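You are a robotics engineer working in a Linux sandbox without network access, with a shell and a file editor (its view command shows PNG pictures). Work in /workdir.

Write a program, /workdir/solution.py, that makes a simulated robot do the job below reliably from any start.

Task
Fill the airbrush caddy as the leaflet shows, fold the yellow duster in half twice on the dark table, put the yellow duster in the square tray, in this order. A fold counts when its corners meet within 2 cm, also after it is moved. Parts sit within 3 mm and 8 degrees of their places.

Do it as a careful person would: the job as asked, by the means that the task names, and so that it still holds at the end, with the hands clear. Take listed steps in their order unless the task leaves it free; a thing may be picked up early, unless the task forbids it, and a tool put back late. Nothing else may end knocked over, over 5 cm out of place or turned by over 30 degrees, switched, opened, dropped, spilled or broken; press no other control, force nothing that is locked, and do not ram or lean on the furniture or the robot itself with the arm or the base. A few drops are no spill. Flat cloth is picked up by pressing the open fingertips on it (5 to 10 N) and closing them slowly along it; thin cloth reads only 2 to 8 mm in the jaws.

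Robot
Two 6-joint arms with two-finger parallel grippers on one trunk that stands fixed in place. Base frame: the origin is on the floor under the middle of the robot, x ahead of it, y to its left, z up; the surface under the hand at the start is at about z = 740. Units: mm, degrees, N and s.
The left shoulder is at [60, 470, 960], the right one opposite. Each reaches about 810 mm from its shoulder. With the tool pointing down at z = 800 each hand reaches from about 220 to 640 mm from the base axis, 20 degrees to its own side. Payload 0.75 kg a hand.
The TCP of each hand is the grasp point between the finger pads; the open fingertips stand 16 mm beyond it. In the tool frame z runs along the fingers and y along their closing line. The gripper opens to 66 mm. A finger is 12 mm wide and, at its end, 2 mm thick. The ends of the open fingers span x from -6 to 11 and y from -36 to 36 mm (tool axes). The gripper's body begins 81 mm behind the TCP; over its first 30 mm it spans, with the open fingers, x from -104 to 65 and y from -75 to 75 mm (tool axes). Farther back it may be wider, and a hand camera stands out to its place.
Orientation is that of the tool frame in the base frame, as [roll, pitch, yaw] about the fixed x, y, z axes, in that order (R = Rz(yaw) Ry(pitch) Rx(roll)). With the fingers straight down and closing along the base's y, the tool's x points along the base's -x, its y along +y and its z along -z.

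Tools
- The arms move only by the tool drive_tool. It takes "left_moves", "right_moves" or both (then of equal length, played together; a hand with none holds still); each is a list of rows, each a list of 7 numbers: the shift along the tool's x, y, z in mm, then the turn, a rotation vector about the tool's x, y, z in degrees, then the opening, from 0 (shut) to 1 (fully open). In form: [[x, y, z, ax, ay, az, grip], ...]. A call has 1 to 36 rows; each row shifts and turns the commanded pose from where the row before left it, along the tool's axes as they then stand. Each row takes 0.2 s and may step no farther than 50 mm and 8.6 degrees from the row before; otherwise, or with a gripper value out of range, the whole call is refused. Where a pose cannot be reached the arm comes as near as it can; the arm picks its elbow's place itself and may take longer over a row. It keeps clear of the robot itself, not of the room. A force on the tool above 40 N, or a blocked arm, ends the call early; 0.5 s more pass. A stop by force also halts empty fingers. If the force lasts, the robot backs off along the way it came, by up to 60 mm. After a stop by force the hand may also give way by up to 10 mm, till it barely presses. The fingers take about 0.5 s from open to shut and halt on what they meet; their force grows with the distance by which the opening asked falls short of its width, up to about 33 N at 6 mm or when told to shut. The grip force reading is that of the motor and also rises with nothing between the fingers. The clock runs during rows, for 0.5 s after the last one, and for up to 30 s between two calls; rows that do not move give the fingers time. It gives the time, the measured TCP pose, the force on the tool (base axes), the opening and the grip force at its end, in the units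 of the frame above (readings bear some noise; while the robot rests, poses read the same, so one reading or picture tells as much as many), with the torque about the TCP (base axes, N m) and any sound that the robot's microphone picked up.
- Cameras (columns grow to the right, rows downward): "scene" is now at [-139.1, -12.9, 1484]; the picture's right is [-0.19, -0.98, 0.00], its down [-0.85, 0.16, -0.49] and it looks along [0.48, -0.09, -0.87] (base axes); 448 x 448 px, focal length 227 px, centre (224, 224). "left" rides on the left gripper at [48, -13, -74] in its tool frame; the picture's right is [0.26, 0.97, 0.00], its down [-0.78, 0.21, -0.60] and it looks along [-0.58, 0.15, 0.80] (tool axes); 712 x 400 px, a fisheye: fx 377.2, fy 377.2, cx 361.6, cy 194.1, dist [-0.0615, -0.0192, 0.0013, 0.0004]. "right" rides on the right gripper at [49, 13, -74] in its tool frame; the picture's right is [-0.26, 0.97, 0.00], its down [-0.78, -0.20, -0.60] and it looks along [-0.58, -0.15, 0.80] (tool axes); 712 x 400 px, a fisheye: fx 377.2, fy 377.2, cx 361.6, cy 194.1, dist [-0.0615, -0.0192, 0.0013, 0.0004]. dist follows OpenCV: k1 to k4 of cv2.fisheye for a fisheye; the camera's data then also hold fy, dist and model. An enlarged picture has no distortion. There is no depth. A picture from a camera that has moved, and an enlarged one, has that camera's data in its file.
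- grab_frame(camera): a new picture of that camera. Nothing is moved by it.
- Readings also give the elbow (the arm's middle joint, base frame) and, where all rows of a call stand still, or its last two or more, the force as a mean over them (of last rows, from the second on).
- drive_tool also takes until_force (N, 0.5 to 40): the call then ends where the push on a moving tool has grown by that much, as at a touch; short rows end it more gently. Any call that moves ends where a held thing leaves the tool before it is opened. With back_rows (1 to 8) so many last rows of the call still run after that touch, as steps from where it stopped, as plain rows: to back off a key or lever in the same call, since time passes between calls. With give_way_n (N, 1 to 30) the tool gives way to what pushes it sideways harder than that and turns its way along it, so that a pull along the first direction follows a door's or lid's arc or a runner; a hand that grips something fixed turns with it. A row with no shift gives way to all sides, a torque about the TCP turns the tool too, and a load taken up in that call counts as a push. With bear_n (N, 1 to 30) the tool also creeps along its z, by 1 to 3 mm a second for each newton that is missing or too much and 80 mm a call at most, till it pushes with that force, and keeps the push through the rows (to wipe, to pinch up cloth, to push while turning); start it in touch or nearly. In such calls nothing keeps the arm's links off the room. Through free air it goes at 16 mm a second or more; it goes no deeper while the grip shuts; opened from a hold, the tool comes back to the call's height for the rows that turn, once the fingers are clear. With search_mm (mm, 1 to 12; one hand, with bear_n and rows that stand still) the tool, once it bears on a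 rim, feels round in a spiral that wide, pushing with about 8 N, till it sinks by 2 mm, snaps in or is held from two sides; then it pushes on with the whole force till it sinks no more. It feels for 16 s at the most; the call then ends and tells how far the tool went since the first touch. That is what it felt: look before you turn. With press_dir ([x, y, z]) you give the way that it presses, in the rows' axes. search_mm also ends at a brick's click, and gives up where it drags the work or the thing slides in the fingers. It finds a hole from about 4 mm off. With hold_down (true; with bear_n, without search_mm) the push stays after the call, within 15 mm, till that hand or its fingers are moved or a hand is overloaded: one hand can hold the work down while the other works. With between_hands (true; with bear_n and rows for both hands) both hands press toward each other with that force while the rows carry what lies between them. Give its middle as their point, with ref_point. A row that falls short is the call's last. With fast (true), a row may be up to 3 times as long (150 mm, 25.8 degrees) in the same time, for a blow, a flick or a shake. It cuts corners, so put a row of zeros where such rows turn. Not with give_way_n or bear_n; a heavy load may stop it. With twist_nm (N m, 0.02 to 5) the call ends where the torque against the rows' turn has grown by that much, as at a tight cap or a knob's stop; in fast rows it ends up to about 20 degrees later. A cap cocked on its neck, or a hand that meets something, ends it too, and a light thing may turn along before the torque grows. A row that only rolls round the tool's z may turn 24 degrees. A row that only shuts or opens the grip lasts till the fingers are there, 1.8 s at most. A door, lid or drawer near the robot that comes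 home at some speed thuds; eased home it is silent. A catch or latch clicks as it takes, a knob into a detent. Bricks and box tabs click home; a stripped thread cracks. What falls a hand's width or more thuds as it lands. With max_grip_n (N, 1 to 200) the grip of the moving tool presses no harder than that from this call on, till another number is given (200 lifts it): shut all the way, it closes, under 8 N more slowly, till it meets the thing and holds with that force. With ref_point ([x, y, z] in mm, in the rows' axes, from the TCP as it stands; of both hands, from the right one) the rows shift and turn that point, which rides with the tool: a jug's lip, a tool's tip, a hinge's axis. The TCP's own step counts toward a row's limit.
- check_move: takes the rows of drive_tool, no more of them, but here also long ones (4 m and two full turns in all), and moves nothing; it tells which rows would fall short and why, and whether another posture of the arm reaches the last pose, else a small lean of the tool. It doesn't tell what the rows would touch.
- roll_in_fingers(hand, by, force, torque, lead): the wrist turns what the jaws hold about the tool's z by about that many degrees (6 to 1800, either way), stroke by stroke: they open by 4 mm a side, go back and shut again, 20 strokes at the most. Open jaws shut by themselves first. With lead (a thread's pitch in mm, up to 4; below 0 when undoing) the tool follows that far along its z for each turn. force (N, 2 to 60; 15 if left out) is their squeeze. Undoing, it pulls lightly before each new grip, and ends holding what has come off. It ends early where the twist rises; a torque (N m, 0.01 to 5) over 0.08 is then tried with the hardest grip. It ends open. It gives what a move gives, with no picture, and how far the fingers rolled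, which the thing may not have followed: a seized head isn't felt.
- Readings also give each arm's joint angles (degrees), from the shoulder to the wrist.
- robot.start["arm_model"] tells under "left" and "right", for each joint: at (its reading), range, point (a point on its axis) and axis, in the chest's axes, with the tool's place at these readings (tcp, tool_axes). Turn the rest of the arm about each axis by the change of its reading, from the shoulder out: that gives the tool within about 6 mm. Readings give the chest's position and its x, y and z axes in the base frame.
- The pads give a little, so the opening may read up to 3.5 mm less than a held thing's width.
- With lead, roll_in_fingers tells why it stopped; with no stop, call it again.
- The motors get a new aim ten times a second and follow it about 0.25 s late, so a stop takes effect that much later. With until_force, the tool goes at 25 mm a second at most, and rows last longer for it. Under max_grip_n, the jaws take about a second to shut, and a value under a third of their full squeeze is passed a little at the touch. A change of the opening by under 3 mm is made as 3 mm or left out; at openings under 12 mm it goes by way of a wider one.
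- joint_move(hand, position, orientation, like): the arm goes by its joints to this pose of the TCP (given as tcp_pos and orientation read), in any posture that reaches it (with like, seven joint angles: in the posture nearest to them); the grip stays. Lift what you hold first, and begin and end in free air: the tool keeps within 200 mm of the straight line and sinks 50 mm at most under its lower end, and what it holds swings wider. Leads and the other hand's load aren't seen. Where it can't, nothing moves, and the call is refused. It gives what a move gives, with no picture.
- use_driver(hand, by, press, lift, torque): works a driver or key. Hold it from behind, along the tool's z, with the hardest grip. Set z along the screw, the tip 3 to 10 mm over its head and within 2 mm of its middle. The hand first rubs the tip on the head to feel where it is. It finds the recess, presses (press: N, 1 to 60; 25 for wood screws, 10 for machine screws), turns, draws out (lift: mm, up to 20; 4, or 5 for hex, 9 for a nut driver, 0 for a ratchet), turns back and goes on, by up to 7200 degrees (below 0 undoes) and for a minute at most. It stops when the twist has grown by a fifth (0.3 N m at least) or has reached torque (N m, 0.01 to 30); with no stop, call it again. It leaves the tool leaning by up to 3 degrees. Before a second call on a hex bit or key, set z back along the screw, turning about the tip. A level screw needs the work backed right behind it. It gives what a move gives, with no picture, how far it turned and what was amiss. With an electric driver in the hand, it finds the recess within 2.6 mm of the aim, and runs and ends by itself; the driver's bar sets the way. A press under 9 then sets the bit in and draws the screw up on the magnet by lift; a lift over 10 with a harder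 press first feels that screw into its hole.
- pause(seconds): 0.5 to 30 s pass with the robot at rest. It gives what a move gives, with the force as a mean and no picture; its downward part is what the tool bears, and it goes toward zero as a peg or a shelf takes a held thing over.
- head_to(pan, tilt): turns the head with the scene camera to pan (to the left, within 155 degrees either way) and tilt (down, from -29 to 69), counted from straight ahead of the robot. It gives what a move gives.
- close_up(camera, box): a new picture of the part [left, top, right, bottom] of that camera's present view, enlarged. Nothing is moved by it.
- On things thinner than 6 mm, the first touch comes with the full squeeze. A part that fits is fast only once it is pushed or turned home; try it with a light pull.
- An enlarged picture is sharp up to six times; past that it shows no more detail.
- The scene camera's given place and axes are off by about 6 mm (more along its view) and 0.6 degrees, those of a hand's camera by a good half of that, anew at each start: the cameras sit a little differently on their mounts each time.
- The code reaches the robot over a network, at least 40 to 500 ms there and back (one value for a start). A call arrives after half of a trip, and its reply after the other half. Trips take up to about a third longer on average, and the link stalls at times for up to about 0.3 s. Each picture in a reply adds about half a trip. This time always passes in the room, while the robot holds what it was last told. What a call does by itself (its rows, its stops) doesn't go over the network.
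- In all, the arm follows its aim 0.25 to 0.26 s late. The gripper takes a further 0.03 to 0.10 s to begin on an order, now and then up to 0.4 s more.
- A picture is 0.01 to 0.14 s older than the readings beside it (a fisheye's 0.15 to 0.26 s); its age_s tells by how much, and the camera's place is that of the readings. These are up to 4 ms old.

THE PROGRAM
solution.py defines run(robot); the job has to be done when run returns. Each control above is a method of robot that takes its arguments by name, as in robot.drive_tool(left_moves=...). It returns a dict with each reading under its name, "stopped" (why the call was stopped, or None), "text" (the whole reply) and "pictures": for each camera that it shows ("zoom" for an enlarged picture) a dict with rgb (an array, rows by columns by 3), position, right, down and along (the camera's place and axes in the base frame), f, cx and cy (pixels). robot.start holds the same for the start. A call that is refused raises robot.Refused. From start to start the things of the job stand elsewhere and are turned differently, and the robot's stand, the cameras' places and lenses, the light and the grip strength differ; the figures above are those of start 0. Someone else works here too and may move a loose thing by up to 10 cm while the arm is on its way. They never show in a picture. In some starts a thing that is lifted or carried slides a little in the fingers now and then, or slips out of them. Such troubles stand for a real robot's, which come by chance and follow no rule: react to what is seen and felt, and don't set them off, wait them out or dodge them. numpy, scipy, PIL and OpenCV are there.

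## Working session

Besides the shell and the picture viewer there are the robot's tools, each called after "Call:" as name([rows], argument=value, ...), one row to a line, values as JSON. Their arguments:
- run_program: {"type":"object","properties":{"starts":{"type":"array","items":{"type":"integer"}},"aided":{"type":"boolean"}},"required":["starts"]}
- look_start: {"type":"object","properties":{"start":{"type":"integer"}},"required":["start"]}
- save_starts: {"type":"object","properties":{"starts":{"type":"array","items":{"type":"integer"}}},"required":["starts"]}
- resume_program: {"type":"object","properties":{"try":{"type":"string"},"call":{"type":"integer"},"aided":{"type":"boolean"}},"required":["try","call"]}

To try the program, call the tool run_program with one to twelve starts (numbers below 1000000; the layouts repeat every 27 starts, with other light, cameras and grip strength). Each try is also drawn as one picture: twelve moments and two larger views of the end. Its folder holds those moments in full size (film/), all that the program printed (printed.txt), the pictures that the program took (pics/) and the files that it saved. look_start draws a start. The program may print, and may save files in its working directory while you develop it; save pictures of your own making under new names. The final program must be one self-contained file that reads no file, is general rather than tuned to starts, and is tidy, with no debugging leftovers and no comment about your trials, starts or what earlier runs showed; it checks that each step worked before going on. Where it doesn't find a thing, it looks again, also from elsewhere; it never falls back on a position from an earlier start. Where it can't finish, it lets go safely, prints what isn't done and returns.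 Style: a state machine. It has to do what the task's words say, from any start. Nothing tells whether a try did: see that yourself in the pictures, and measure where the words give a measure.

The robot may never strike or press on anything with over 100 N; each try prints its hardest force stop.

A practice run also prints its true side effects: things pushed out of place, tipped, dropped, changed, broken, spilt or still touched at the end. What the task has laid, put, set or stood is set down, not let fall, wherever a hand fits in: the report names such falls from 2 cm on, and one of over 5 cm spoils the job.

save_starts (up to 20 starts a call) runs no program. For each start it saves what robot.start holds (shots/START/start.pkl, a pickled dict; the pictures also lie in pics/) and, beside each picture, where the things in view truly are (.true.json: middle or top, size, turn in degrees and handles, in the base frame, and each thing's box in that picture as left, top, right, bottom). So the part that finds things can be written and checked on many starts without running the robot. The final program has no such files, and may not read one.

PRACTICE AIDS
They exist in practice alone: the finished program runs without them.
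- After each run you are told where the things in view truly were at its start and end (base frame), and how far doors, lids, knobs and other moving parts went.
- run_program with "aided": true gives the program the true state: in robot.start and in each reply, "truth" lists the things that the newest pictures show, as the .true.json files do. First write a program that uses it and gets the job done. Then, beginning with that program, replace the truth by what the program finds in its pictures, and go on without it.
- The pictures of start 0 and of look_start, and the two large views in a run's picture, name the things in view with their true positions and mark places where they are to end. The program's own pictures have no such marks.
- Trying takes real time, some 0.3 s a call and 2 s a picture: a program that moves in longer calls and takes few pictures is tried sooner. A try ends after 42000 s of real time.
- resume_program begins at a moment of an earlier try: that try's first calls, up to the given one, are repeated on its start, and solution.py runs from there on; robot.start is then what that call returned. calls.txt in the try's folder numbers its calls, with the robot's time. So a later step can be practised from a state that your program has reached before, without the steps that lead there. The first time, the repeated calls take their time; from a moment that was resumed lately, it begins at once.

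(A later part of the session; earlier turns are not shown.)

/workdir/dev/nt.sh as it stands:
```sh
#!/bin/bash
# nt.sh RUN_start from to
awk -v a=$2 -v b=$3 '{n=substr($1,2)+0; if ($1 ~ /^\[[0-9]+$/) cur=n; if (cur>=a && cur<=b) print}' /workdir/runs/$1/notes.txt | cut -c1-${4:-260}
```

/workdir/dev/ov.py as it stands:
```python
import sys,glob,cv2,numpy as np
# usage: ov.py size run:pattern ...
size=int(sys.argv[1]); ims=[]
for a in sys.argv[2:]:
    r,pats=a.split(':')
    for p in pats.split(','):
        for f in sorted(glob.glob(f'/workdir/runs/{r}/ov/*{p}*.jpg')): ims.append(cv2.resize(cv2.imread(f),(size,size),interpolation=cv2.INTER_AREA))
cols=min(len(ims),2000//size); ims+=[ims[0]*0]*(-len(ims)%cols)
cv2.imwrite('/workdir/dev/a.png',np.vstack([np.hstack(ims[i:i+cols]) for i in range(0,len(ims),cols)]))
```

View /workdir/dev/a.png

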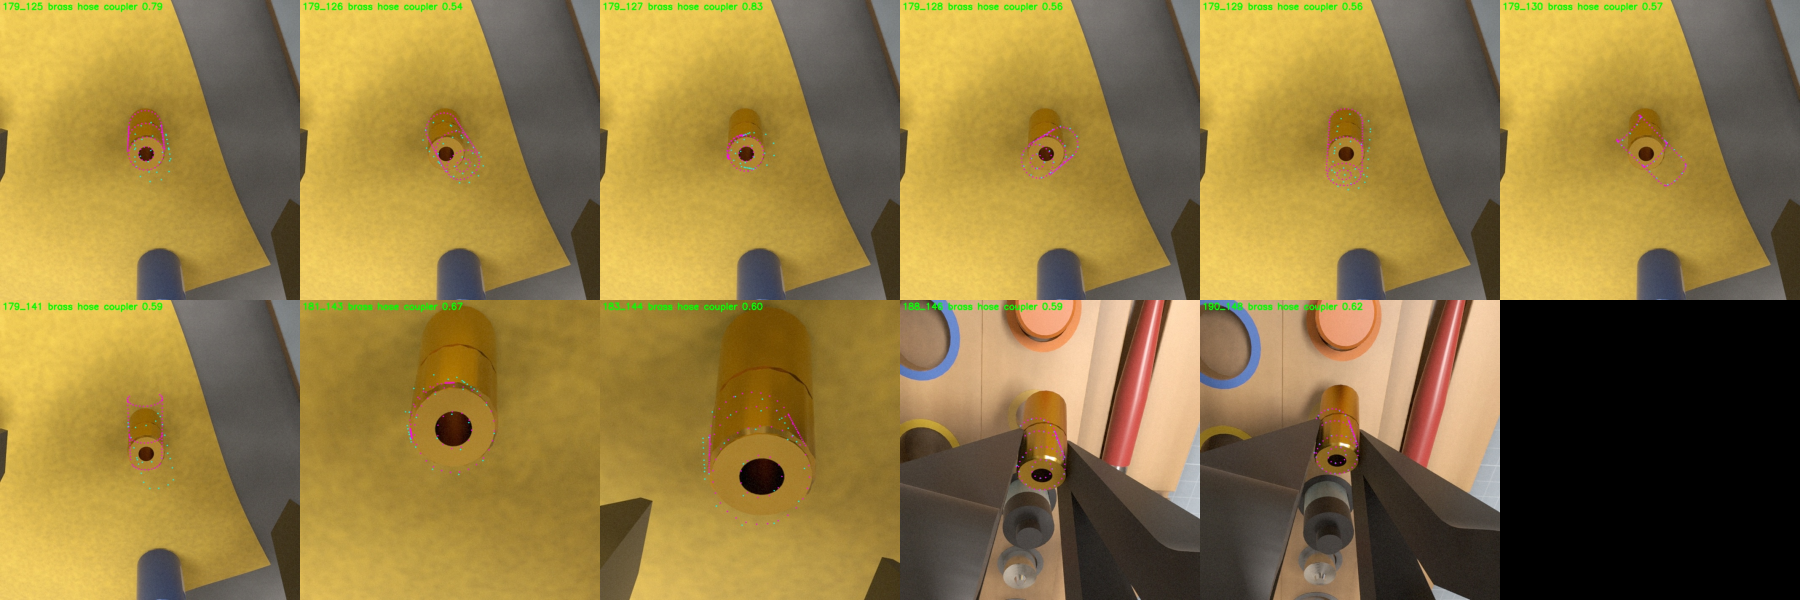

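```bash
cd /workdir; cat src/30_vision.py
```

```text
# ------------------------------------------------------------------ vision

def camera_pose(picture):
    axes = np.array([picture['right'], picture['down'], picture['along']]).T
    return pose(Rotation.from_matrix(axes).as_matrix(), picture['position'])


def tones(rgb):
    """Lightness and two colour differences, all on a log scale."""
    r, g, b = cv2.split(np.log(rgb.astype(np.float32) + 20))
    return cv2.merge([(r + g + b) / 3, r - g, g - b])


# Tones of the materials against those of the board: their means and their spreads.
TONES = {
    'board': ((-0.03, 0, 0), (0.13, 0.025, 0.03)),
    'table': ((-0.4, 0.07, 0.06), (0.12, 0.022, 0.025)),
    'duster': ((-0.12, 0.24, 0.9), (0.08, 0.03, 0.06)),
    'wood': ((-0.22, 0.3, 0.43), (0.13, 0.03, 0.045)),
    'red': ((-0.7, 0.88, 0.22), (0.3, 0.17, 0.17)),
    'orange': ((-0.6, 0.6, 0.78), (0.25, 0.08, 0.3)),
    'yellow': ((-0.42, 0.25, 1.12), (0.24, 0.06, 0.3)),
    'brass': ((-0.72, 0.25, 0.72), (0.26, 0.08, 0.2)),
    'green': ((-0.7, -0.42, 0.52), (0.28, 0.14, 0.17)),
    'blue': ((-0.6, -0.18, -0.37), (0.28, 0.13, 0.13)),
    'purple': ((-0.55, 0.39, -0.42), (0.26, 0.08, 0.16)),
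    'teal': ((-0.22, -0.03, 0.12), (0.2, 0.07, 0.12)),
    'white': ((0.05, 0.1, 0.12), (0.24, 0.04, 0.07)),
    'steel': ((-0.12, 0.12, 0.14), (0.18, 0.035, 0.05)),
    'black': ((-1.0, 0.12, 0.16), (0.22, 0.08, 0.17)),
    'bore': ((-1.5, 0.45, 0.6), (0.35, 0.15, 0.3)),
}
BACKDROPS = ('board', 'table', 'duster', 'wood')


def density(image, material):
    mean, deviation = np.float32(TONES[material])
    return (1 + (((image - mean) / deviation) ** 2).sum(-1) / 10) ** -6.5 / deviation.prod()


class Colours(dict):
    """For each material, how likely each pixel of a picture shows it."""

    def __init__(self, image):
        super().__init__()
        self.image, self.backdrop = image, sum(density(image, name) for name in BACKDROPS) + 8

    @property
    def yellowness(self):
        """1 on yellow cloth in any light, 0 on wood and on grey."""
        return np.clip((self.image[..., 2] - 0.35) / 0.4, 0, 1) * (abs(self.image[..., 1] - 0.14) < 0.25)

    def __missing__(self, material):
        if material in ('chrome', 'mirror'):
            self[material] = 30 / (self.backdrop + 22)
        elif material.endswith(' label'):
            self[material] = np.maximum(self[material.split()[0]], self['white'])
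        else:
            own = density(self.image, material)
            self[material] = own / (self.backdrop + own * (material not in BACKDROPS))
        return self[material]


def sample(image, uv):
    grid = (uv.reshape(-1, uv.shape[-2] if uv.ndim > 1 else 1, 2) - 0.5).astype(np.float32)
    values = cv2.remap(image, grid, None, cv2.INTER_LINEAR, borderMode=cv2.BORDER_REPLICATE)
    return values.reshape(uv.shape[:-1] + image.shape[2:])


class View:
    """An undistorted picture with the pose of its camera."""
    DIRECTIONS = 8
    EDGE_WEIGHTS = np.float32([1, 1.3, 1.3])

    def __init__(self, rgb, f, centre, T, hand=None):
        self.rgb, self.f, self.centre, self.T, self.hand = rgb, f, np.array(centre, float), T, hand
        self.size = np.array(rgb.shape[1::-1])
        self.sharp = tones(cv2.GaussianBlur(rgb.astype(np.float32), (0, 0), 0.8)) * self.EDGE_WEIGHTS
        self.balance = np.zeros(3, np.float32)

    @property
    def eye(self):
        return self.T[:3, 3]

    def project(self, points):
        local = carry(inverse(self.T), points)
        return local[..., :2] / np.maximum(local[..., 2:], 1) * self.f + self.centre

    def ray(self, uv):
        flat = (np.asarray(uv) - self.centre) / self.f
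        return np.concatenate([flat, np.ones(flat.shape[:-1] + (1,))], -1) @ self.T[:3, :3].T

    def on_plane(self, uv, height):
        ray = self.ray(uv)
        return self.eye + ray * (height - self.eye[2]) / np.minimum(ray[..., 2:], -1e-6)

    def scale(self, point):
        """Pixels per mm at a point."""
        return self.f / max((point - self.eye) @ self.T[:3, 2], 20)

    def covers(self, uv, margin=3):
        return ((uv > margin) & (uv < self.size - margin)).all(-1)

    def from_above(self, low, high, height, step):
        """The picture laid flat: rows run along x, columns along y."""
        x, y = np.meshgrid(np.arange(low[0], high[0], step), np.arange(low[1], high[1], step), indexing='ij')
        uv = self.project(np.dstack([x, y, np.full(x.shape, height)]))
        return sample(self.rgb, uv), self.covers(uv)

    def visible(self, points, things):
        """Which points are in the picture and not behind one of the things."""
        clear = self.covers(self.project(points))
        ray, far = unit(self.eye - points), norm(self.eye - points)
        for thing in list(things) + ([self.hand] if self.hand else []):
            slack = 0.5 if thing is self.hand else -0.12
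            nearest = ((thing.middle - points) * ray).sum(1)
            miss = norm(points + ray * nearest[:, None] - thing.middle)
            half = np.sqrt(np.maximum(thing.shape.reach ** 2 - miss ** 2, 0))
            first, last = np.maximum(nearest - half, 0.7), np.minimum(nearest + half, far - 8)
            check = np.flatnonzero(clear & (last > first) & (half > 0))
            if len(check):
                steps = first[check, None] + (last - first)[check, None] * np.linspace(0, 1, 40) ** 1.5
                way = points[check, None] + steps[..., None] * ray[check, None]
                clear[check] = thing.distance(way).min(1) > slack
        return clear

    def outline(self, thing, others=(), step=None):
        """Visible edge points of a thing and their tangents, in its own frame."""
        step = step or max(1.5, 4 / self.scale(thing.middle))
        points, tangents = thing.shape.edges(carry(inverse(thing.T), self.eye), step)
        seen = self.visible(carry(thing.T, points), [thing, *others])
        return points[seen], tangents[seen]

    def coloured(self, thing, others=(), step=3.5):
        """Where a thing's visible surface falls in the picture, and its materials there."""
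        points, materials = thing.shape.surface(step, carry(inverse(thing.T), self.eye))
        # An upright mirror shows what it stands on, which tells nothing.
        telling = (materials != 'mirror') | (thing.T[2, 2] < 0.5)
        points, materials = carry(thing.T, points[telling]), materials[telling]
        seen = self.visible(points, [thing, *others])
        return self.project(points[seen]), materials[seen]

    def colour_match(self, thing, others=()):
        """The share of a thing's surface that has the right colour, and how far its surroundings have that too."""
        uv, materials = self.coloured(thing, others, 2)
        edge, normals = self.trace(thing.T, *self.outline(thing, others))
        if not len(uv) or not len(edge):
            return 0.0, 1.0
        halo = np.concatenate([edge + normals * side * 3 * self.scale(thing.middle) for side in (1, -1)])
        body = self.project(carry(thing.T, thing.shape.surface(2)[0]))
        halo = halo[cKDTree(body).query(halo)[0] > 2.2 * self.scale(thing.middle)]
        inside, around = (Colours(sample(self.sharp, points) / self.EDGE_WEIGHTS - self.balance)
                          for points in (uv, np.vstack([halo, uv[:1]])))
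        shares = {material: materials == material for material in set(materials)}
        return (sum(inside[material][own].sum() for material, own in shares.items()) / len(uv),
                sum(around[material].mean() * own.mean() for material, own in shares.items()))

    def edge_match(self, thing, others=()):
        """How well the picture's edges lie on a thing's outline and run along it."""
        uv, normals = self.trace(thing.T, *self.outline(thing, others))
        if not len(uv):
            return 0.0
        step = max(1, self.scale(thing.middle) / 3)
        across, along = (norm(sample(self.sharp, uv + way) - sample(self.sharp, uv - way)) / 2
                         for way in (normals * step, normals[:, ::-1] * (step, -step)))
        slope = np.maximum(across - 1.3 * along - 0.003, 0)
        return float(np.mean(slope / (slope + 0.012)))

    def trace(self, T, points, tangents):
        """Where edge points fall in the picture, and their normals there."""
        uv = self.project(carry(T, points))
        along = unit(self.project(carry(T, points + 0.05 * tangents)) - uv)
        return uv, along[:, ::-1] * (1, -1)

    def nearest_edges(self, uv, normals, reach):
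        """Offset and strength of the best edge across each point."""
        offsets = np.arange(-reach - 1, reach + 1.1, 0.5)
        across = uv[:, None] + offsets[None, :, None] * normals[:, None]
        sideways = normals[:, None, ::-1] * (1.5, -1.5)
        profile = sum(sample(self.sharp, across + k * sideways) for k in (-1, 0, 1)) / 3
        slope, offsets = norm(profile[:, 2:] - profile[:, :-2]), offsets[1:-1]
        middle = slope[:, 1:-1]
        peak = (middle >= slope[:, :-2]) & (middle >= slope[:, 2:])
        merit = peak * np.sqrt(middle) * np.exp(-0.5 * (offsets[1:-1] / reach) ** 2)
        best, rows = merit.argmax(1) + 1, np.arange(len(uv))
        before, at, after = (slope[rows, best + k] for k in (-1, 0, 1))
        between = np.clip((before - after) / np.minimum(before - 2 * at + after, -1e-9), -1, 1)
        return offsets[best] + 0.25 * between, at * (merit.max(1) > 0)


class Patch:
    """A window of a view at about one pixel per mm, for sliding templates over it."""

    def __init__(self, view, uv, half, scale):
        self.view, self.shrink = view, max(1.0, scale / 1.5)
        cells = int(half / self.shrink) + 2
        self.corner = np.asarray(uv, float) - cells * self.shrink
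        grid = np.dstack(np.meshgrid(*[np.arange(2 * cells + 1)] * 2)) * self.shrink + self.corner
        rgb = view.rgb if self.shrink < 1.3 else cv2.GaussianBlur(view.rgb, (0, 0), 0.4 * self.shrink)
        rgb = cv2.morphologyEx(sample(rgb, grid), cv2.MORPH_OPEN, np.ones((3, 3), np.uint8), anchor=(1, 1))
        smooth = tones(cv2.GaussianBlur(rgb.astype(np.float32), (0, 0), 0.7))
        self.colours, self.width = Colours(smooth - view.balance), len(grid)
        gx, gy = (cv2.Sobel(smooth * View.EDGE_WEIGHTS, cv2.CV_32F, *order) / 8 for order in ((1, 0), (0, 1)))
        turns = np.arange(View.DIRECTIONS) * np.pi / View.DIRECTIONS
        slopes = np.array([norm(gx * np.float32(np.cos(a)) + gy * np.float32(np.sin(a))) for a in turns])
        slopes = np.maximum(slopes - 1.3 * np.roll(slopes, View.DIRECTIONS // 2, 0) - 0.003, 0)
        self.edges = slopes / (slopes + 0.012) * view.covers(grid, 0)

    def slide(self, maps, uv, reach):
        """Mean of each map at its point, for every shift within reach."""
        cells = int(reach / self.shrink)
        total = np.zeros((2 * cells + 1,) * 2, np.float32)
        last = self.width - 2 * cells - 1
        for image, (u, v) in zip(maps, np.rint((uv - self.corner) / self.shrink).astype(int) - cells):
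            if 0 <= u <= last and 0 <= v <= last:
                total += image[v:v + 2 * cells + 1, u:u + 2 * cells + 1]
        return total / max(len(uv), 1)

    def edge_score(self, uv, normals, reach):
        bins = np.rint(np.arctan2(normals[:, 1], normals[:, 0]) / np.pi * View.DIRECTIONS).astype(int)
        return self.slide([self.edges[b % View.DIRECTIONS] for b in bins], uv, reach)

    def colour_score(self, uv, materials, reach):
        return self.slide([self.colours[m] for m in materials], uv, reach)

    def shifts(self, score):
        """The shift in the picture that each cell of a score stands for."""
        return (np.dstack(np.indices(score.shape)[::-1]) - len(score) // 2) * self.shrink


def peaks(score, apart, count):
    """Rows and columns of the highest local maxima."""
    cells = np.argwhere(score >= cv2.dilate(score, np.ones((2 * apart + 1,) * 2, np.uint8)))
    return [tuple(cell) for cell in cells[np.argsort(-score[tuple(cells.T)])[:count]]]


def picture_jacobian(view, T, points):
    """How the pixels of a thing's points move with a twist of its pose: N x 2 x 6."""
    world = carry(T, points)
    local = carry(inverse(view.T), world)
    axes = view.T[:3, :3].T
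    rows = (axes[None, :2] - local[:, :2, None] / local[:, 2:, None] * axes[2]) * (view.f / local[:, 2, None, None])
    return np.concatenate([rows, np.cross((world - T[:3, 3])[:, None], rows) * RAD], -1)


def follow_shift(view, T, points, shift, doubt):
    """The likeliest pose that moves these points by a shift in the picture."""
    goal = view.project(carry(T, points)).mean(0) + shift
    for _ in range(2):
        J = picture_jacobian(view, T, points).mean(0)
        miss = goal - view.project(carry(T, points)).mean(0)
        T = twisted(T, doubt @ J.T @ np.linalg.solve(J @ doubt @ J.T + 0.01 * np.eye(2), miss))
    return T


class Fit:
    """A fitted pose, what the pictures told about it, and the share of its edges that were found."""

    def __init__(self, T, information, found, count):
        self.T, self.information, self.found, self.count = T, information, found, count


def fit(thing, views, doubt, others=(), start=None, reaches=(5, 3.5, 2.5, 2, 1.5)):
    """Move a thing onto the edges in the views. Its own pose, with covariance `doubt`, is the prior."""
    T = thing.T if start is None else start
    prior = np.linalg.inv(doubt + 1e-6 * np.eye(6))
    outlines = []
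    for step, reach in enumerate(reaches):
        if step in (0, len(reaches) - 2):
            outlines = [(view, *view.outline(thing.at(T), others)) for view in views]
            outlines = [entry for entry in outlines if len(entry[1])]
        if not outlines:
            return Fit(T, np.zeros((6, 6)), 0.0, 0)
        rows = []
        for view, points, tangents in outlines:
            uv, normals = view.trace(T, points, tangents)
            rows.append(((normals[:, :, None] * picture_jacobian(view, T, points)).sum(1),
                         *view.nearest_edges(uv, normals, reach)))
        J, offsets, strength = joined(rows)
        trust = strength ** 2 / (strength ** 2 + 0.03 ** 2)
        astray, change = twist_between(T, thing.T), np.zeros(6)
        for _ in range(4):
            weights = trust / (1 + ((offsets - J @ change) / (0.3 * reach)) ** 2) / (0.5 * reach) ** 2
            information, pull = J.T @ (J * weights[:, None]), J.T @ (weights * offsets)
            change = np.linalg.solve(information + prior, pull + prior @ astray)
        T = twisted(T, change)
    found = np.mean((abs(offsets - J @ change) < 1) * np.clip(strength / 0.03, 0, 1))
    return Fit(T, information, float(found), len(offsets))


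def surprise(A, B, doubt):
    """Squared distance of two poses in standard deviations."""
    twist = twist_between(A, B)
    return twist @ np.linalg.solve(doubt + 1e-6 * np.eye(6), twist)


def align(thing, view, doubt, reach, others, trials):
    """Slide a thing's outline over the picture by up to `reach` mm from each trial pose, and fit the best matches."""
    scale, worth = view.scale(thing.middle), 0.012
    points, tangents = view.outline(thing, others)
    traces = [view.trace(T, points, tangents) for T in trials]
    every = np.concatenate([uv for uv, _ in traces])
    low, high = every.min(0), every.max(0)
    patch = Patch(view, (low + high) / 2, (high - low).max() / 2 + reach * scale + 4, scale)
    J = picture_jacobian(view, thing.T, points).mean(0)
    firmness, matches = np.linalg.inv(J @ doubt @ J.T + np.eye(2)), []
    for T, (uv, normals) in zip(trials, traces):
        score = cv2.GaussianBlur(patch.edge_score(uv, normals, reach * scale), (0, 0), 0.7)
        shifts = patch.shifts(score)
        score -= worth / 3 * ((shifts @ firmness) * shifts).sum(-1)
        matches += [(score[cell], T, shifts[cell]) for cell in peaks(score, 2, 2)]
    starts = [thing.T] + [follow_shift(view, T, points, shift, doubt)
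                          for _, T, shift in sorted(matches, key=lambda match: -match[0])[:3]]
    reaches = [pixels for pixels in (20, 14, 10) if pixels < 1.6 * scale] + [7, 5, 3.5, 2.5, 2, 1.5]
    fits = [fit(thing, [view], doubt, others, start, reaches) for start in starts]
    return max(fits, key=lambda found: found.found - worth / 2 * surprise(thing.T, found.T, doubt))


def search(thing, view, doubt, others=()):
    """Align a thing, trying as many distances and rolls as its covariance calls for."""
    sight = unit(thing.middle - view.eye)
    points = carry(thing.T, view.outline(thing, others)[0])
    if len(points) < 12:
        return Fit(thing.T, np.zeros((6, 6)), 0.0, 0)
    centre = points.mean(0)
    size = norm(np.cross(points - centre, sight)).mean()
    M = lever(centre - thing.T[:3, 3])
    local = M @ doubt @ M.T
    steps = []
    for direction, grain in ((np.r_[sight, 0, 0, 0], norm(centre - view.eye) / size), (np.r_[0, 0, 0, sight], 1 / size / RAD)):
        grain *= max(0.8, 2.5 / view.scale(centre))
        count = min(int(2.5 * np.sqrt(direction @ local @ direction) / grain + 0.5), 7)
        steps.append([direction * grain * k for k in range(-count, count + 1)])
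    pivot = pose(position=centre)
    trials = [twisted(pivot, a + b) @ inverse(pivot) @ thing.T for a in steps[0] for b in steps[1]]
    across = np.eye(3) - np.outer(sight, sight)
    reach = 2 + 3 * np.sqrt(np.linalg.eigvalsh(across @ local[:3, :3] @ across)[-1])
    return align(thing, view, doubt, reach, others, trials)
```

```bash
cd /workdir; cat src/35_scene.py
```

```text
# --------------------------------------------------------------- the scene

class Head:
    """The scene camera, with the correction that makes the table level in its pictures."""
    DOUBT = spread(7, 0.7)

    def __init__(self, link):
        self.link, self.correction, self.tones = link, np.eye(4), np.float32([5.25, -0.04, 0])
        self.f = link.robot.start['pictures']['scene']['f']
        self.eye = np.array(link.robot.start['pictures']['scene']['position'])

    def survey(self, target, columns=3, rows=2, f=1200):
        """Turn to a point and join enlarged pictures into one view."""
        way = target - self.eye
        self.link.call('head_to', pan=float(bearing(way)), tilt=float(np.clip(90 - angle(way, -Z), 0, 68)))
        tile = int(round(448 * self.f / f))
        left, top = 224 - columns * tile // 2, 224 - rows * tile // 2
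        boxes = [[left + i * tile, top + j * tile, left + (i + 1) * tile, top + (j + 1) * tile]
                 for j in range(rows) for i in range(columns)]
        view = self.stitch([self.link.call('close_up', camera='scene', box=box)['pictures']['zoom'] for box in boxes], columns)
        self.T = view.T
        return view

    def glance(self, points):
        """One enlarged picture that holds the points, without turning the head."""
        uv = View(np.zeros((1, 1, 3), np.uint8), self.f, (224, 224), self.T).project(points)
        half = max(np.ptp(uv, axis=0).max() / 2 + 2, 38)
        centre = np.clip((uv.min(0) + uv.max(0)) / 2, half, 448 - half)
        box = np.r_[centre - half, centre + half].astype(int).tolist()
        view = self.stitch([self.link.call('close_up', camera='scene', box=box)['pictures']['zoom']], 1)
        balance(view, self.tones)
        return view

    def stitch(self, tiles, columns):
        """Join tiles, each brought to the exposure of its neighbours."""
        def gain(a, b):
            return np.median((a.mean(0) + 2) / (b.mean(0) + 2))
        images = [tile['rgb'].astype(np.float32) for tile in tiles]
        for k, image in enumerate(images):
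            gains = [gain(images[k - columns][-2:], image[:2])] if k >= columns else []
            if k % columns:
                gains.append(gain(images[k - 1][:, -2:].swapaxes(0, 1), image[:, :2].swapaxes(0, 1)))
            image *= np.mean(gains or 1)
        rgb = np.vstack([np.hstack(images[k:k + columns]) for k in range(0, len(images), columns)])
        first = tiles[0]
        return View(rgb.clip(0, 255).astype(np.uint8), first['f'], (first['cx'], first['cy']),
                    camera_pose(first) @ self.correction)

    def confirms(self, view, world):
        """Whether the caddy is still where it was."""
        caddy = world.caddy
        found = search(caddy, view, spread([2, 2, 0.3], [0.05, 0.05, 1]), world.others())
        return found.found > 0.5 and norm(twist_between(caddy.T, found.T) * (1, 1, 0, 0, 0, 2)) < 2

    def level(self, view, caddy):
        """Fit the caddy and its board, and correct the camera so that they lie flat. Gives the caddy's pose."""
        both = Compound([(CADDY, np.eye(4)), (BOARD, BOARD_FROM_CADDY)], (-91, 0, 0), 230)
        for shape, reaches in ((CADDY, (7, 5, 3.5, 2.5)), (both, (5, 3.5, 2.5, 2, 1.5)), (both, (2, 1.5))):
            H = lever(caddy[:3, 3] - view.eye)
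            doubt = H @ self.DOUBT @ H.T + spread([60, 60, 0.1], [0.01, 0.01, 10])
            found = fit(Thing('caddy', shape, caddy), [view], doubt, reaches=reaches)
            if found.found < 0.4:
                raise Trouble('the caddy is not seen')
            error = self.DOUBT @ H.T @ np.linalg.solve(doubt, twist_between(caddy, found.T))
            level = twisted(view.T, -error)
            seen = level @ inverse(view.T) @ found.T
            caddy = pose(turn(Z * bearing(seen[:3, 0])), (*seen[:2, 3], BOARD_Z))
            self.correction, view.T = self.correction @ inverse(view.T) @ level, level
        return caddy


def find_caddy(view):
    """The rough pose of the caddy, by the pattern of its holes and rings seen from above."""
    low, step, half = np.array([200, -600]), 2.0, 66
    flat = tones(view.from_above(low, (900, 800), BOARD_Z + Caddy.TOP, step)[0]) * View.EDGE_WEIGHTS
    cells = np.dstack(np.meshgrid(*[np.arange(-half, half + 1) * step] * 2, [0], indexing='ij'))
    best = (-1, None)
    for heading in range(-45, 46, 3):
        local = cells @ turn(Z * heading)
        on_top = CADDY.rack.distance(local + Z) < 0
        pattern = np.zeros(local.shape, np.float32)
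        for _, ring, place, radius in KIT.values():
            out = norm(local[..., :2] - place) - radius
            pattern[out < Caddy.RING_WIDTH] = np.subtract(TONES[ring][0], TONES['wood'][0]) * View.EDGE_WEIGHTS
            pattern[out < 0] = (-0.6, 0, 0)
        pattern[on_top] -= pattern[on_top].mean(0)
        mask = on_top.astype(np.float32)
        mean, square = (cv2.filter2D(image, -1, mask / mask.sum()) for image in (flat, flat * flat))
        match = sum(cv2.filter2D(flat[..., k], -1, pattern[..., k] * mask) for k in range(3))
        match /= np.sqrt(((square - mean * mean).sum(-1) + 0.01) * mask.sum() * (pattern[on_top] ** 2).sum())
        cell = np.unravel_index(match.argmax(), match.shape)
        if match[cell] > best[0]:
            best = (match[cell], pose(turn(Z * heading), (*(low + np.array(cell) * step), BOARD_Z)))
    note('caddy match', best[0])  # dev
    if best[0] < 0.4:
        raise Trouble('the caddy is not seen')
    return best[1]


def board_tones(view, world):
    """The board's tones in a view: the reference for that camera's colours."""
    grid = np.stack(np.meshgrid(np.linspace(-160, 10, 18), np.linspace(-140, 140, 28), 0), -1).reshape(-1, 3)
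    points = carry(world.board.T, grid)
    points = points[view.visible(points, world.others())]
    if len(points) < 40:
        return None
    return np.median(sample(view.sharp, view.project(points)), 0) / View.EDGE_WEIGHTS


def balance(view, reference):
    """Set a view's reference tones; its exposure is the one that best explains the backdrops."""
    pixels = view.sharp[::12, ::12].reshape(-1, 3) / View.EDGE_WEIGHTS - reference
    exposures = np.arange(-0.6, 0.61, 0.05, dtype=np.float32)[:, None] * np.float32(X)
    fitness = [np.log(Colours(pixels - exposure).backdrop).mean() - exposure[0] ** 2 for exposure in exposures]
    view.balance = reference + exposures[np.argmax(fitness)]


def attitudes(shape):
    """Rotations in which a part may be found, each with a cost for being unusual."""
    if shape is AIRBRUSH:
        return [(turn(Z * heading) @ turn(X * roll), 0.02) for heading in range(0, 360, 6) for roll in (0, 180)]
    return [(np.eye(3), 0)] + [(turn(Z * heading) @ turn(Y * tilt), cost)
                               for tilt, step, cost in ((24, 45, 0.08), (90, 15, 0.08)) for heading in range(0, 360, step)]


def lowered(world, thing, eye):
    """A thing moved along the line of sight to where it rests on something."""
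    way = (thing.middle - eye) / (eye[2] - thing.middle[2])
    points = carry(thing.T, thing.shape.surface(4)[0])
    drops = points[:, 2].min() - TABLE_Z - np.arange(0, 40, 0.5)
    gaps = np.min([floor.distance(points + drops[:, None, None] * way).min(1) for floor in world.floors], 0)
    first = np.argmax(gaps > -1.5)
    return thing.at(shifted(thing.T, way * drops[first + np.argmax(np.minimum(gaps[first:first + 4], -0.1))]))


def wobble(world, thing):
    """How many mm a thing is from standing steadily on what lies under it."""
    points = carry(thing.T, thing.shape.surface(3)[0])
    gaps = np.min([floor.distance(points) for floor in world.floors], 0)
    weight = carry(thing.T, thing.shape.middle + Y * 16 * (thing.shape is AIRBRUSH))
    for gap in range(1, 12):
        feet = points[gaps < gap, :2].astype(np.float32)
        if len(feet) > 2 and cv2.pointPolygonTest(cv2.convexHull(feet), tuple(weight[:2]), False) >= 0:
            break
    return gap


def merit_of(view, thing, others=()):
    """How well a thing at a pose explains a view: about 1 where it is right."""
    inside, around = view.colour_match(thing, others)
    thing.why = (view.edge_match(thing, others), inside, around)  # dev
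    return view.edge_match(thing, others) + 0.7 * (min(inside, 0.75) - around)


def oddness(world, thing):
    """What it takes from a match's merit that the thing is not at rest, is on the caddy or is out of the work area."""
    return (0.025 * max(wobble(world, thing) - 2, 0) + 0.15 * (world.caddy.distance(thing.middle - 25 * Z) < 0)
            + (not world.reachable(thing.middle)))


def end_for_end(thing):
    """A round part turned over, with its wide body where it was."""
    body = thing.shape.z[thing.shape.r > thing.shape.radius - 0.1]
    return thing.at(thing.T @ pose(turn(X * 180), Z * (body.min() + body.max())))


def apart(a, b):
    """By what angle two poses of a part differ, other than about its own axis if it is round."""
    return norm(twist_between(a.T, b.T)[3:]) if a.shape is AIRBRUSH else angle(a.T[:3, 2], b.T[:3, 2])


def right_way_up(view, thing, others=()):
    """How much better than end for end a round part fits a view, by the edges in which the two differ."""
    traces = [view.trace(each.T, *view.outline(each, others, 0.5)) for each in (thing, end_for_end(thing))]
    scale, strengths = view.scale(thing.middle), []
    if min(len(uv) for uv, _ in traces) < 10:
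        return 0.0
    for (uv, normals), (rival, _) in zip(traces, traces[::-1]):
        own = cKDTree(rival).query(uv)[0] > 1.7 * scale
        if own.sum() < 4:
            strengths.append(0.35)
            continue
        across = sample(view.sharp, uv[own] + np.arange(-5, 6)[:, None, None] * normals[own] * scale / 4)
        steps = uniform_filter1d(across[4:] - across[:-4], 1 + own.sum() // 4, axis=1)
        slope = norm(steps).max(0)
        strengths.append(np.mean(slope ** 2 / (slope ** 2 + 0.05 ** 2)))
    return strengths[0] - strengths[1]


FAINT_COLOURS = ('black', 'brass', 'steel')


class Finder:
    """Finds loose parts anywhere in a view by their colours and outlines."""

    def __init__(self, view, world):
        self.view, self.world = view, world
        self.shrink = max(1.6 * view.scale(view.on_plane(view.size / 2, BOARD_Z)), 1)
        small = cv2.resize(view.rgb, None, fx=1 / self.shrink, fy=1 / self.shrink, interpolation=cv2.INTER_AREA)
        self.colours = Colours(tones(small) - view.balance)
        uv = (np.dstack(np.indices(small.shape[:2])[::-1]) + 0.5) * self.shrink
        ground = view.on_plane(uv, BOARD_Z + 20)
        self.open = ((world.reachable(ground) | world.reachable(view.on_plane(uv, TABLE_Z)))
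                     * np.where(world.caddy.distance(ground - 10 * Z) < 0, 0.4, 1))
        self.sure, self.found = [], []

    def spots(self, material, count):
        """Places in the picture with a patch of a colour."""
        likeness = self.colours[material]
        score = (cv2.GaussianBlur(likeness, (0, 0), 3) - cv2.GaussianBlur(likeness, (0, 0), 12)) * self.open
        spots = (np.array([cell[::-1] for cell in peaks(score, 8, 40) if score[cell] > 0.04]).reshape(-1, 2) + 0.5) * self.shrink
        return spots[self.view.visible(self.view.on_plane(spots, TABLE_Z - 5), self.sure)][:count] if len(spots) else []

    def matches(self, name, uv, key):
        """The best fits of a part whose key colour is near a pixel, each with its merit."""
        view, shape, reach = self.view, shape_of(name), 17
        centre = view.on_plane(uv, BOARD_Z + 10)
        scale = view.scale(centre)
        patch = Patch(view, uv, (1.6 * shape.reach + reach + 5) * scale, scale)
        points, materials = shape.surface(3)
        anchor, rough = points[materials == key].mean(0), []
        for rotation, cost in attitudes(shape):
            lying_cup = key == 'steel' and rotation[2, 2] < 0.5
            thing = Thing(name, shape, pose(rotation, centre - rotation @ (shape.middle if lying_cup else anchor)))
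            score = (cv2.GaussianBlur(patch.edge_score(*view.trace(thing.T, *view.outline(thing)), reach * scale), (0, 0), 1)
                     + 0.4 * patch.colour_score(*view.coloured(thing), reach * scale))
            cell = peaks(score, 1, 1)[0]
            shift = view.on_plane(uv + patch.shifts(score)[cell], centre[2]) - centre
            rough.append((score[cell] - cost, thing.at(shifted(thing.T, shift)), cost))
        rough.sort(key=lambda match: -match[0])
        fits = [self.refined(thing, cost) for merit, thing, cost in rough[:4] if merit > max(0.3, rough[0][0] - 0.15)]
        if shape is not AIRBRUSH:
            fits += [self.refined(end_for_end(thing), 0.08) for _, thing in fits[:2] if thing.T[2, 2] < 0.5]
        if shape is AIRBRUSH and fits:
            best = max(fits, key=lambda match: match[0])[1]
            rolled = [best.at(best.T @ pose(turn(X * roll))) for roll in range(0, 360, 15)]
            rolled = [thing for thing in rolled if -0.5 < thing.T[2, 1] < 0.75]
            rolled.sort(key=lambda thing: 0.02 * wobble(self.world, lowered(self.world, thing, view.eye)) - merit_of(view, thing))
            fits += [self.refined(thing, 0.02) for thing in rolled[:6]]
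        return fits

    def refined(self, thing, cost):
        view = self.view
        doubt = spread([4, 4, 1], 7 if cost else 1.5)
        found = fit(lowered(self.world, thing, view.eye), [view], doubt, reaches=(7, 5, 3.5, 2.5, 2, 1.5))
        thing = lowered(self.world, thing.at(found.T), view.eye)
        sight = np.r_[unit(thing.middle - view.eye), 0, 0, 0] * (4 if cost else 1)
        thing.plain = not cost
        thing.doubt = (np.linalg.inv(np.linalg.inv(doubt) + found.information / 20) + spread([2, 2, 1], 0.7)
                       + np.outer(sight, sight))
        return merit_of(view, thing, self.sure) - cost - oddness(self.world, thing), thing

    def find(self, names):
        """Give each part the best match that no other part has taken."""
        taken, matches = [part for part in self.world.parts.values() if part.name not in names], []
        self.sure = list(taken)
        for name in sorted(names, key=lambda name: (key_colour(name) in FAINT_COLOURS, -shape_of(name).reach)):
            key = key_colour(name)
            own = [match for uv in self.spots(key, 10 if key in FAINT_COLOURS else 4) for match in self.matches(name, uv, key)]
            self.sure += [thing for merit, thing in sorted(own, key=lambda match: -match[0])[:1] if merit > 1.05 and key != 'steel']
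            matches += own
        found, self.found = {}, matches
        self.all = matches  # dev
        for merit, thing in sorted(matches, key=lambda match: -match[0]):
            core = carry(thing.T, thing.shape.surface(5)[0] * 0.7 + thing.shape.middle * 0.3)
            disproved = any(name == thing.name and norm(spot - thing.middle) < 25 for name, spot in self.world.disproved)
            if merit > (0.85 if disproved else 0.6) and thing.name not in found and all(other.distance(core).min() > 0 for other in taken):
                found[thing.name], thing.merit, thing.plain = thing, merit, thing.plain and merit > 0.85
                taken.append(thing)
        return found


class Flat:
    """A thin thing with a closed outline in its xy plane."""

    def __init__(self, outline):
        self.outline, self.middle, self.reach = outline, outline.mean(0), 0

    def edges(self, eye, step):
        return self.outline, unit(np.roll(self.outline, -2, 0) - np.roll(self.outline, 2, 0))


def yellow_outline(view, low, high, height):
    """The outline of the largest yellow patch in a rectangle at one height, and its area."""
    flat, covered = view.from_above(low, high, height, 1)
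    image = tones(cv2.GaussianBlur(flat, (0, 0), 0.8)) - view.balance
    mask = cv2.morphologyEx(np.uint8(Colours(image).yellowness * covered > 0.5), cv2.MORPH_OPEN, np.ones((3, 3), np.uint8))
    # The sheen on a fold and the line of a hem are less yellow than the rest.
    pale = (image[..., 2] > 0.22) & (image[..., 0] > -0.1)
    mask |= cv2.morphologyEx(mask, cv2.MORPH_CLOSE, np.ones((15, 15), np.uint8)) & pale
    mask |= cv2.morphologyEx(mask, cv2.MORPH_CLOSE, np.ones((7, 7), np.uint8)) & (image[..., 2] > 0.22)
    contours = cv2.findContours(mask, cv2.RETR_EXTERNAL, cv2.CHAIN_APPROX_NONE)[0]
    if not contours or max(map(cv2.contourArea, contours)) < 150:
        raise Trouble('the duster is not seen')
    contour = max(contours, key=cv2.contourArea)
    return np.c_[contour[:, 0, ::-1] + low, np.full(len(contour), height)], cv2.contourArea(contour)


def cloth_rim(view, near, reach=50):
    """The duster's outline round a place."""
    return yellow_outline(view, near[:2] - reach, near[:2] + reach, near[2])[0]


def cloth_corner(view, near, outward, reach=50):
    """The duster's corner that points outward, sought round a place."""
    rim, outward = cloth_rim(view, near, reach), unit(outward)
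    along = rim @ outward
    corner = rim[along > along.max() - 1].mean(0) + outward
    if abs(corner - near).max() > reach - 3 or not view.visible(corner + np.outer((2, 4), outward), []).all():
        raise Trouble("the duster's corner is not seen")
    return corner


class Cloth:
    """The duster's outline and corners as a view shows them, taken to lie at one height."""

    def __init__(self, view, height=TABLE_Z + 1):
        rim, self.area = yellow_outline(view, (150, -800), (850, 700), height)
        if self.area < 6000:
            raise Trouble('the duster is not seen')
        self.whole = view.covers(view.project(rim), 6).all()
        self.middle = rim.mean(0)
        self.outline = rim + unit(rim - self.middle) * 0.5
        self.heading = (cv2.minAreaRect(np.float32(rim[:, :2]))[2] + 45) % 90 - 45
        self.size = np.ptp(rim @ turn(Z * self.heading), axis=0)[:2]
        # Near right, far right, far left, near left.
        self.corners = np.array([self.outline[np.argmax(self.outline @ towards(self.heading + diagonal))]
                                 for diagonal in (-135, -45, 45, 135)])
        self.span = (1, -1, -1, 1) @ self.corners / 2       # from the far edge to the near one
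        self.width = norm(self.corners[3] - self.corners[0])

    @property
    def folds(self):
        """How many folds the outline's size tells of; None where it fits no number."""
        for folds, size in enumerate(((262, 262), (262, 132), (135, 135))):
            if abs(self.size - size).max() < 30 and self.area > 0.8 * self.size.prod():
                return folds
        return None

    def notch(self, corner):
        """The width of the step that the outline has at a corner where the layers' own corners do not meet."""
        hull = np.sort(cv2.convexHull(np.float32(self.outline[:, :2]), returnPoints=False).ravel())
        widths = [0]
        for stretch, end in zip(np.split(self.outline, hull)[1:], self.outline[np.roll(hull, -1)]):
            chord = end - stretch[0]
            depth = norm(np.cross(stretch - end, unit(chord))).max()
            if depth > max(6.5, 0.18 * norm(chord)) and norm(end - chord / 2 - self.corners[corner]) < 50:
                widths.append(norm(chord))
        return max(widths)

    def edge_near(self, point, outward):
        """Where a line through a point leaves the duster."""
        offsets = self.outline - point
        along = offsets @ outward
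        return point + outward * along[norm(offsets - np.outer(along, outward)) < 5].max(initial=-99)

    def landmark(self):
        smooth = sum(np.roll(self.outline, k, 0) for k in range(-2, 3))[::4] / 5
        return Thing('duster', Flat(smooth - self.middle), pose(position=self.middle), spread([1.5, 1.5, 1], 0.3))


def find_tray(view):
    """The tray, as a light square on dark ground."""
    low, step, half = np.array([150, -800]), 4.0, 42
    flat, covered = view.from_above(low, (850, 700), TABLE_Z + 12, step)
    image = tones(flat) - view.balance
    light = np.clip(image[..., 0] - 2 * abs(image[..., 2] - 0.12) + 0.25, 0, 0.4) / 0.4
    cells = np.dstack(np.meshgrid(*[np.arange(-half, half + 1) * step] * 2, [0], indexing='ij'))
    best = (-1, None)
    for heading in range(-45, 45, 5):
        out = abs(cells @ turn(Z * heading)).max(-1)
        inside, border = np.float32(out < 92), np.float32((out > 108) & (out < 120))
        score = (cv2.filter2D(np.float32(light * covered), -1, inside / inside.sum())
                 - cv2.filter2D(np.float32(np.where(covered, light, 0.7)), -1, border / border.sum()))
        cell = np.unravel_index(score.argmax(), score.shape)
        if score[cell] > best[0]:
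            best = (score[cell], pose(turn(Z * heading), (*(low + np.array(cell) * step), TABLE_Z)))
    note('tray match', best[0], best[1][:3, 3])  # dev
    if best[0] < 0.5:
        raise Trouble('the tray is not seen')
    tray = Thing('tray', TRAY, best[1])
    found = search(tray, view, spread([4, 4, 0.3], [0.1, 0.1, 2]))
    return tray.at(found.T) if found.found > 0.5 else tray
```

```bash
cd /workdir/dev; ./nt.sh 043_start1710 395 565 200 | grep -v "search brass\|search caddy\|line \|over hole" | head -70; python ov.py 250 043_start1710:445_ ; ls ../runs/043_start1710/ov | grep "^44[0-9]" | cut -c1-3 | uniq -c
```

```text
[395 814s] entered 7.68 [ 0.22  0.33 -7.68] [-11.8   2.8   1.6]
[396 816s] bottom -0.71 [-1.13  0.81  0.71] [14.  -2.3 -1.1]
[399 820s]   search red paint bottle [ 0.75 -0.59 -0.29  0.05  0.14 -0.1 ] 0.85 172
[399 820s]   merit 1.27 [0.85 0.81 0.15] [ 5.02 -0.04 -0.03]
[399 820s] STATE recheck
[399 820s] RESULT red paint bottle [0.9  0.16] True
[399 820s] STATE fill
[399 820s] STATE review
[407 825s] review airbrush 1.08 [0.68 0.68 0.1 ]
[407 825s] review moisture trap 1.13 [0.69 0.7  0.08]
[407 825s] review small colour cup 0.84 [0.48 0.81 0.23]
[407 825s] review large colour cup 0.83 [0.57 0.96 0.37]
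[407 825s] review needle oil bottle 1.11 [0.71 0.91 0.18]
[407 825s] review nozzle pot 0.96 [0.58 0.8  0.21]
[407 825s] review brass hose coupler 0.28 [0.21 0.36 0.25]
[409 832s]   seated brass hose coupler 0.5 [4.67 3.74]
[411 836s]   seated brass hose coupler 0.51 [1.42 4.56]
[413 843s]   seated brass hose coupler 0.6 [5.38 3.44]
[413 843s] review cleaner bottle 1.09 [0.67 0.97 0.16]
[413 843s] review green paint bottle 1.1 [0.65 0.83 0.1 ]
[413 843s] review blue paint bottle 1.01 [0.56 0.83 0.12]
[413 843s] review yellow paint bottle 1.28 [0.85 0.72 0.1 ]
[413 843s] review red paint bottle 1.01 [0.59 0.77 0.16]
[413 843s] STATE survey
[421 849s] FIND 0 of 1 ['brass hose coupler'] 3 s
[421 849s] STATE seek
[428 856s] FIND 0 of 1 ['brass hose coupler'] 2 s
[435 861s] FIND 0 of 1 ['brass hose coupler'] 3 s
[437 869s]   found brass hose coupler [680.86 184.88 755.02] [0.   0.01 1.  ] 0.69 [0.74 0.03 0.1 ] rival 0.68
[437 869s] FIND 1 of 1 [] 3 s
[439 875s]   found brass hose coupler [595.04 258.76 779.07] [ 0.18 -0.98  0.09] 0.62 [0.63 0.49 0.18] rival 0.75
[439 875s] FIND 1 of 1 [] 4 s
[441 882s] FIND 0 of 1 ['brass hose coupler'] 3 s
[443 888s]   found brass hose coupler [574.67 -28.7  747.1 ] [ 0.66 -0.75  0.01] 1.21 [0.86 0.72 0.11] rival 0.73
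[443 888s] FIND 1 of 1 [] 4 s
[443 888s] STATE fill
[445 895s]   examined brass hose coupler 0.5 0.43 [579.47 -22.3  747.57   0.97  -0.23   0.05] [576.86 -28.51 748.62   0.09  -0.99  -0.13]
[447 902s]   examined brass hose coupler 0.5 0.44 [579.47 -22.3  747.57   0.97  -0.23   0.05] [582.87 -34.49 748.24  -0.01  -0.99  -0.11]
[449 910s]   examined brass hose coupler 0.48 0.43 [579.47 -22.3  747.57   0.97  -0.23   0.05] [582.87 -34.49 748.24  -0.01  -0.99  -0.11]
[449 910s] TROUBLE fill the brass hose coupler is not where it was seen
[449 910s] STATE free_hands
[450 915s] RESULT brass hose coupler [294.48  89.53] False
[450 915s] STATE survey
[458 922s] FIND 0 of 1 ['brass hose coupler'] 2 s
[458 922s] STATE seek
[465 928s] FIND 0 of 1 ['brass hose coupler'] 2 s
[472 933s] FIND 0 of 1 ['brass hose coupler'] 2 s
[474 939s]   found brass hose coupler [681.04 184.64 755.02] [-0.01 -0.    1.  ] 0.67 [0.74 0.03 0.12] rival 0.65
[474 939s] FIND 1 of 1 [] 3 s
[476 945s]   found brass hose coupler [588.61 268.24 786.79] [-0.46  0.01  0.89] 0.74 [0.73 0.49 0.15] rival 0.76
[476 945s] FIND 1 of 1 [] 3 s
[478 951s] FIND 0 of 1 ['brass hose coupler'] 2 s
[480 956s]   found brass hose coupler [567.18 181.39 771.19] [ 0.   -0.99 -0.1 ] 0.72 [0.55 0.4  0.04] rival 0.6
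[480 956s] FIND 1 of 1 [] 2 s
[482 961s]   found brass hose coupler [746.92 815.48 747.39] [-0.81 -0.58 -0.03] 1.27 [0.95 0.66 0.1 ] rival 1.24
[482 961s] FIND 1 of 1 [] 2 s
[482 961s] STATE fill
[484 968s]   examined brass hose coupler 0.4 0.4 [741.3  805.08 755.24   0.64   0.01   0.77] [754.45 821.84 748.07   0.73   0.67   0.09]
[486 973s]   examined brass hose coupler 0.4 0.4 [734.91 817.47 755.54   0.57   0.01   0.82] [754.45 821.84 748.07   0.73   0.67   0.09]
[488 978s]   examined brass hose coupler 0.4 0.4 [734.91 817.47 755.54   0.57   0.01   0.82] [756.41 817.65 747.35   0.95  -0.3   -0.03]
[488 978s] TROUBLE fill the brass hose coupler is not where it was seen
[488 978s] STATE free_hands
[489 983s] RESULT brass hose coupler [572.55  91.9 ] False
[489 983s] STATE survey
[497 988s] FIND 0 of 1 ['brass hose coupler'] 2 s
[497 988s] STATE seek
[504 994s] FIND 0 of 1 ['brass hose coupler'] 3 s
[511 999s]   found brass hose coupler [698.72 294.57 755.82] [-0.4  -0.03  0.92] 0.65 [0.82 0.12 0.24] rival 0.54
[511 999s] FIND 1 of 1 [] 2 s
[513 1006s]   found brass hose coupler [464.51  94.13 755.01] [0. 0. 1.] 1.08 [0.95 0.21 0.03] rival 0.68
      2 441
      2 443
     20 445
     22 447
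     22 449
```

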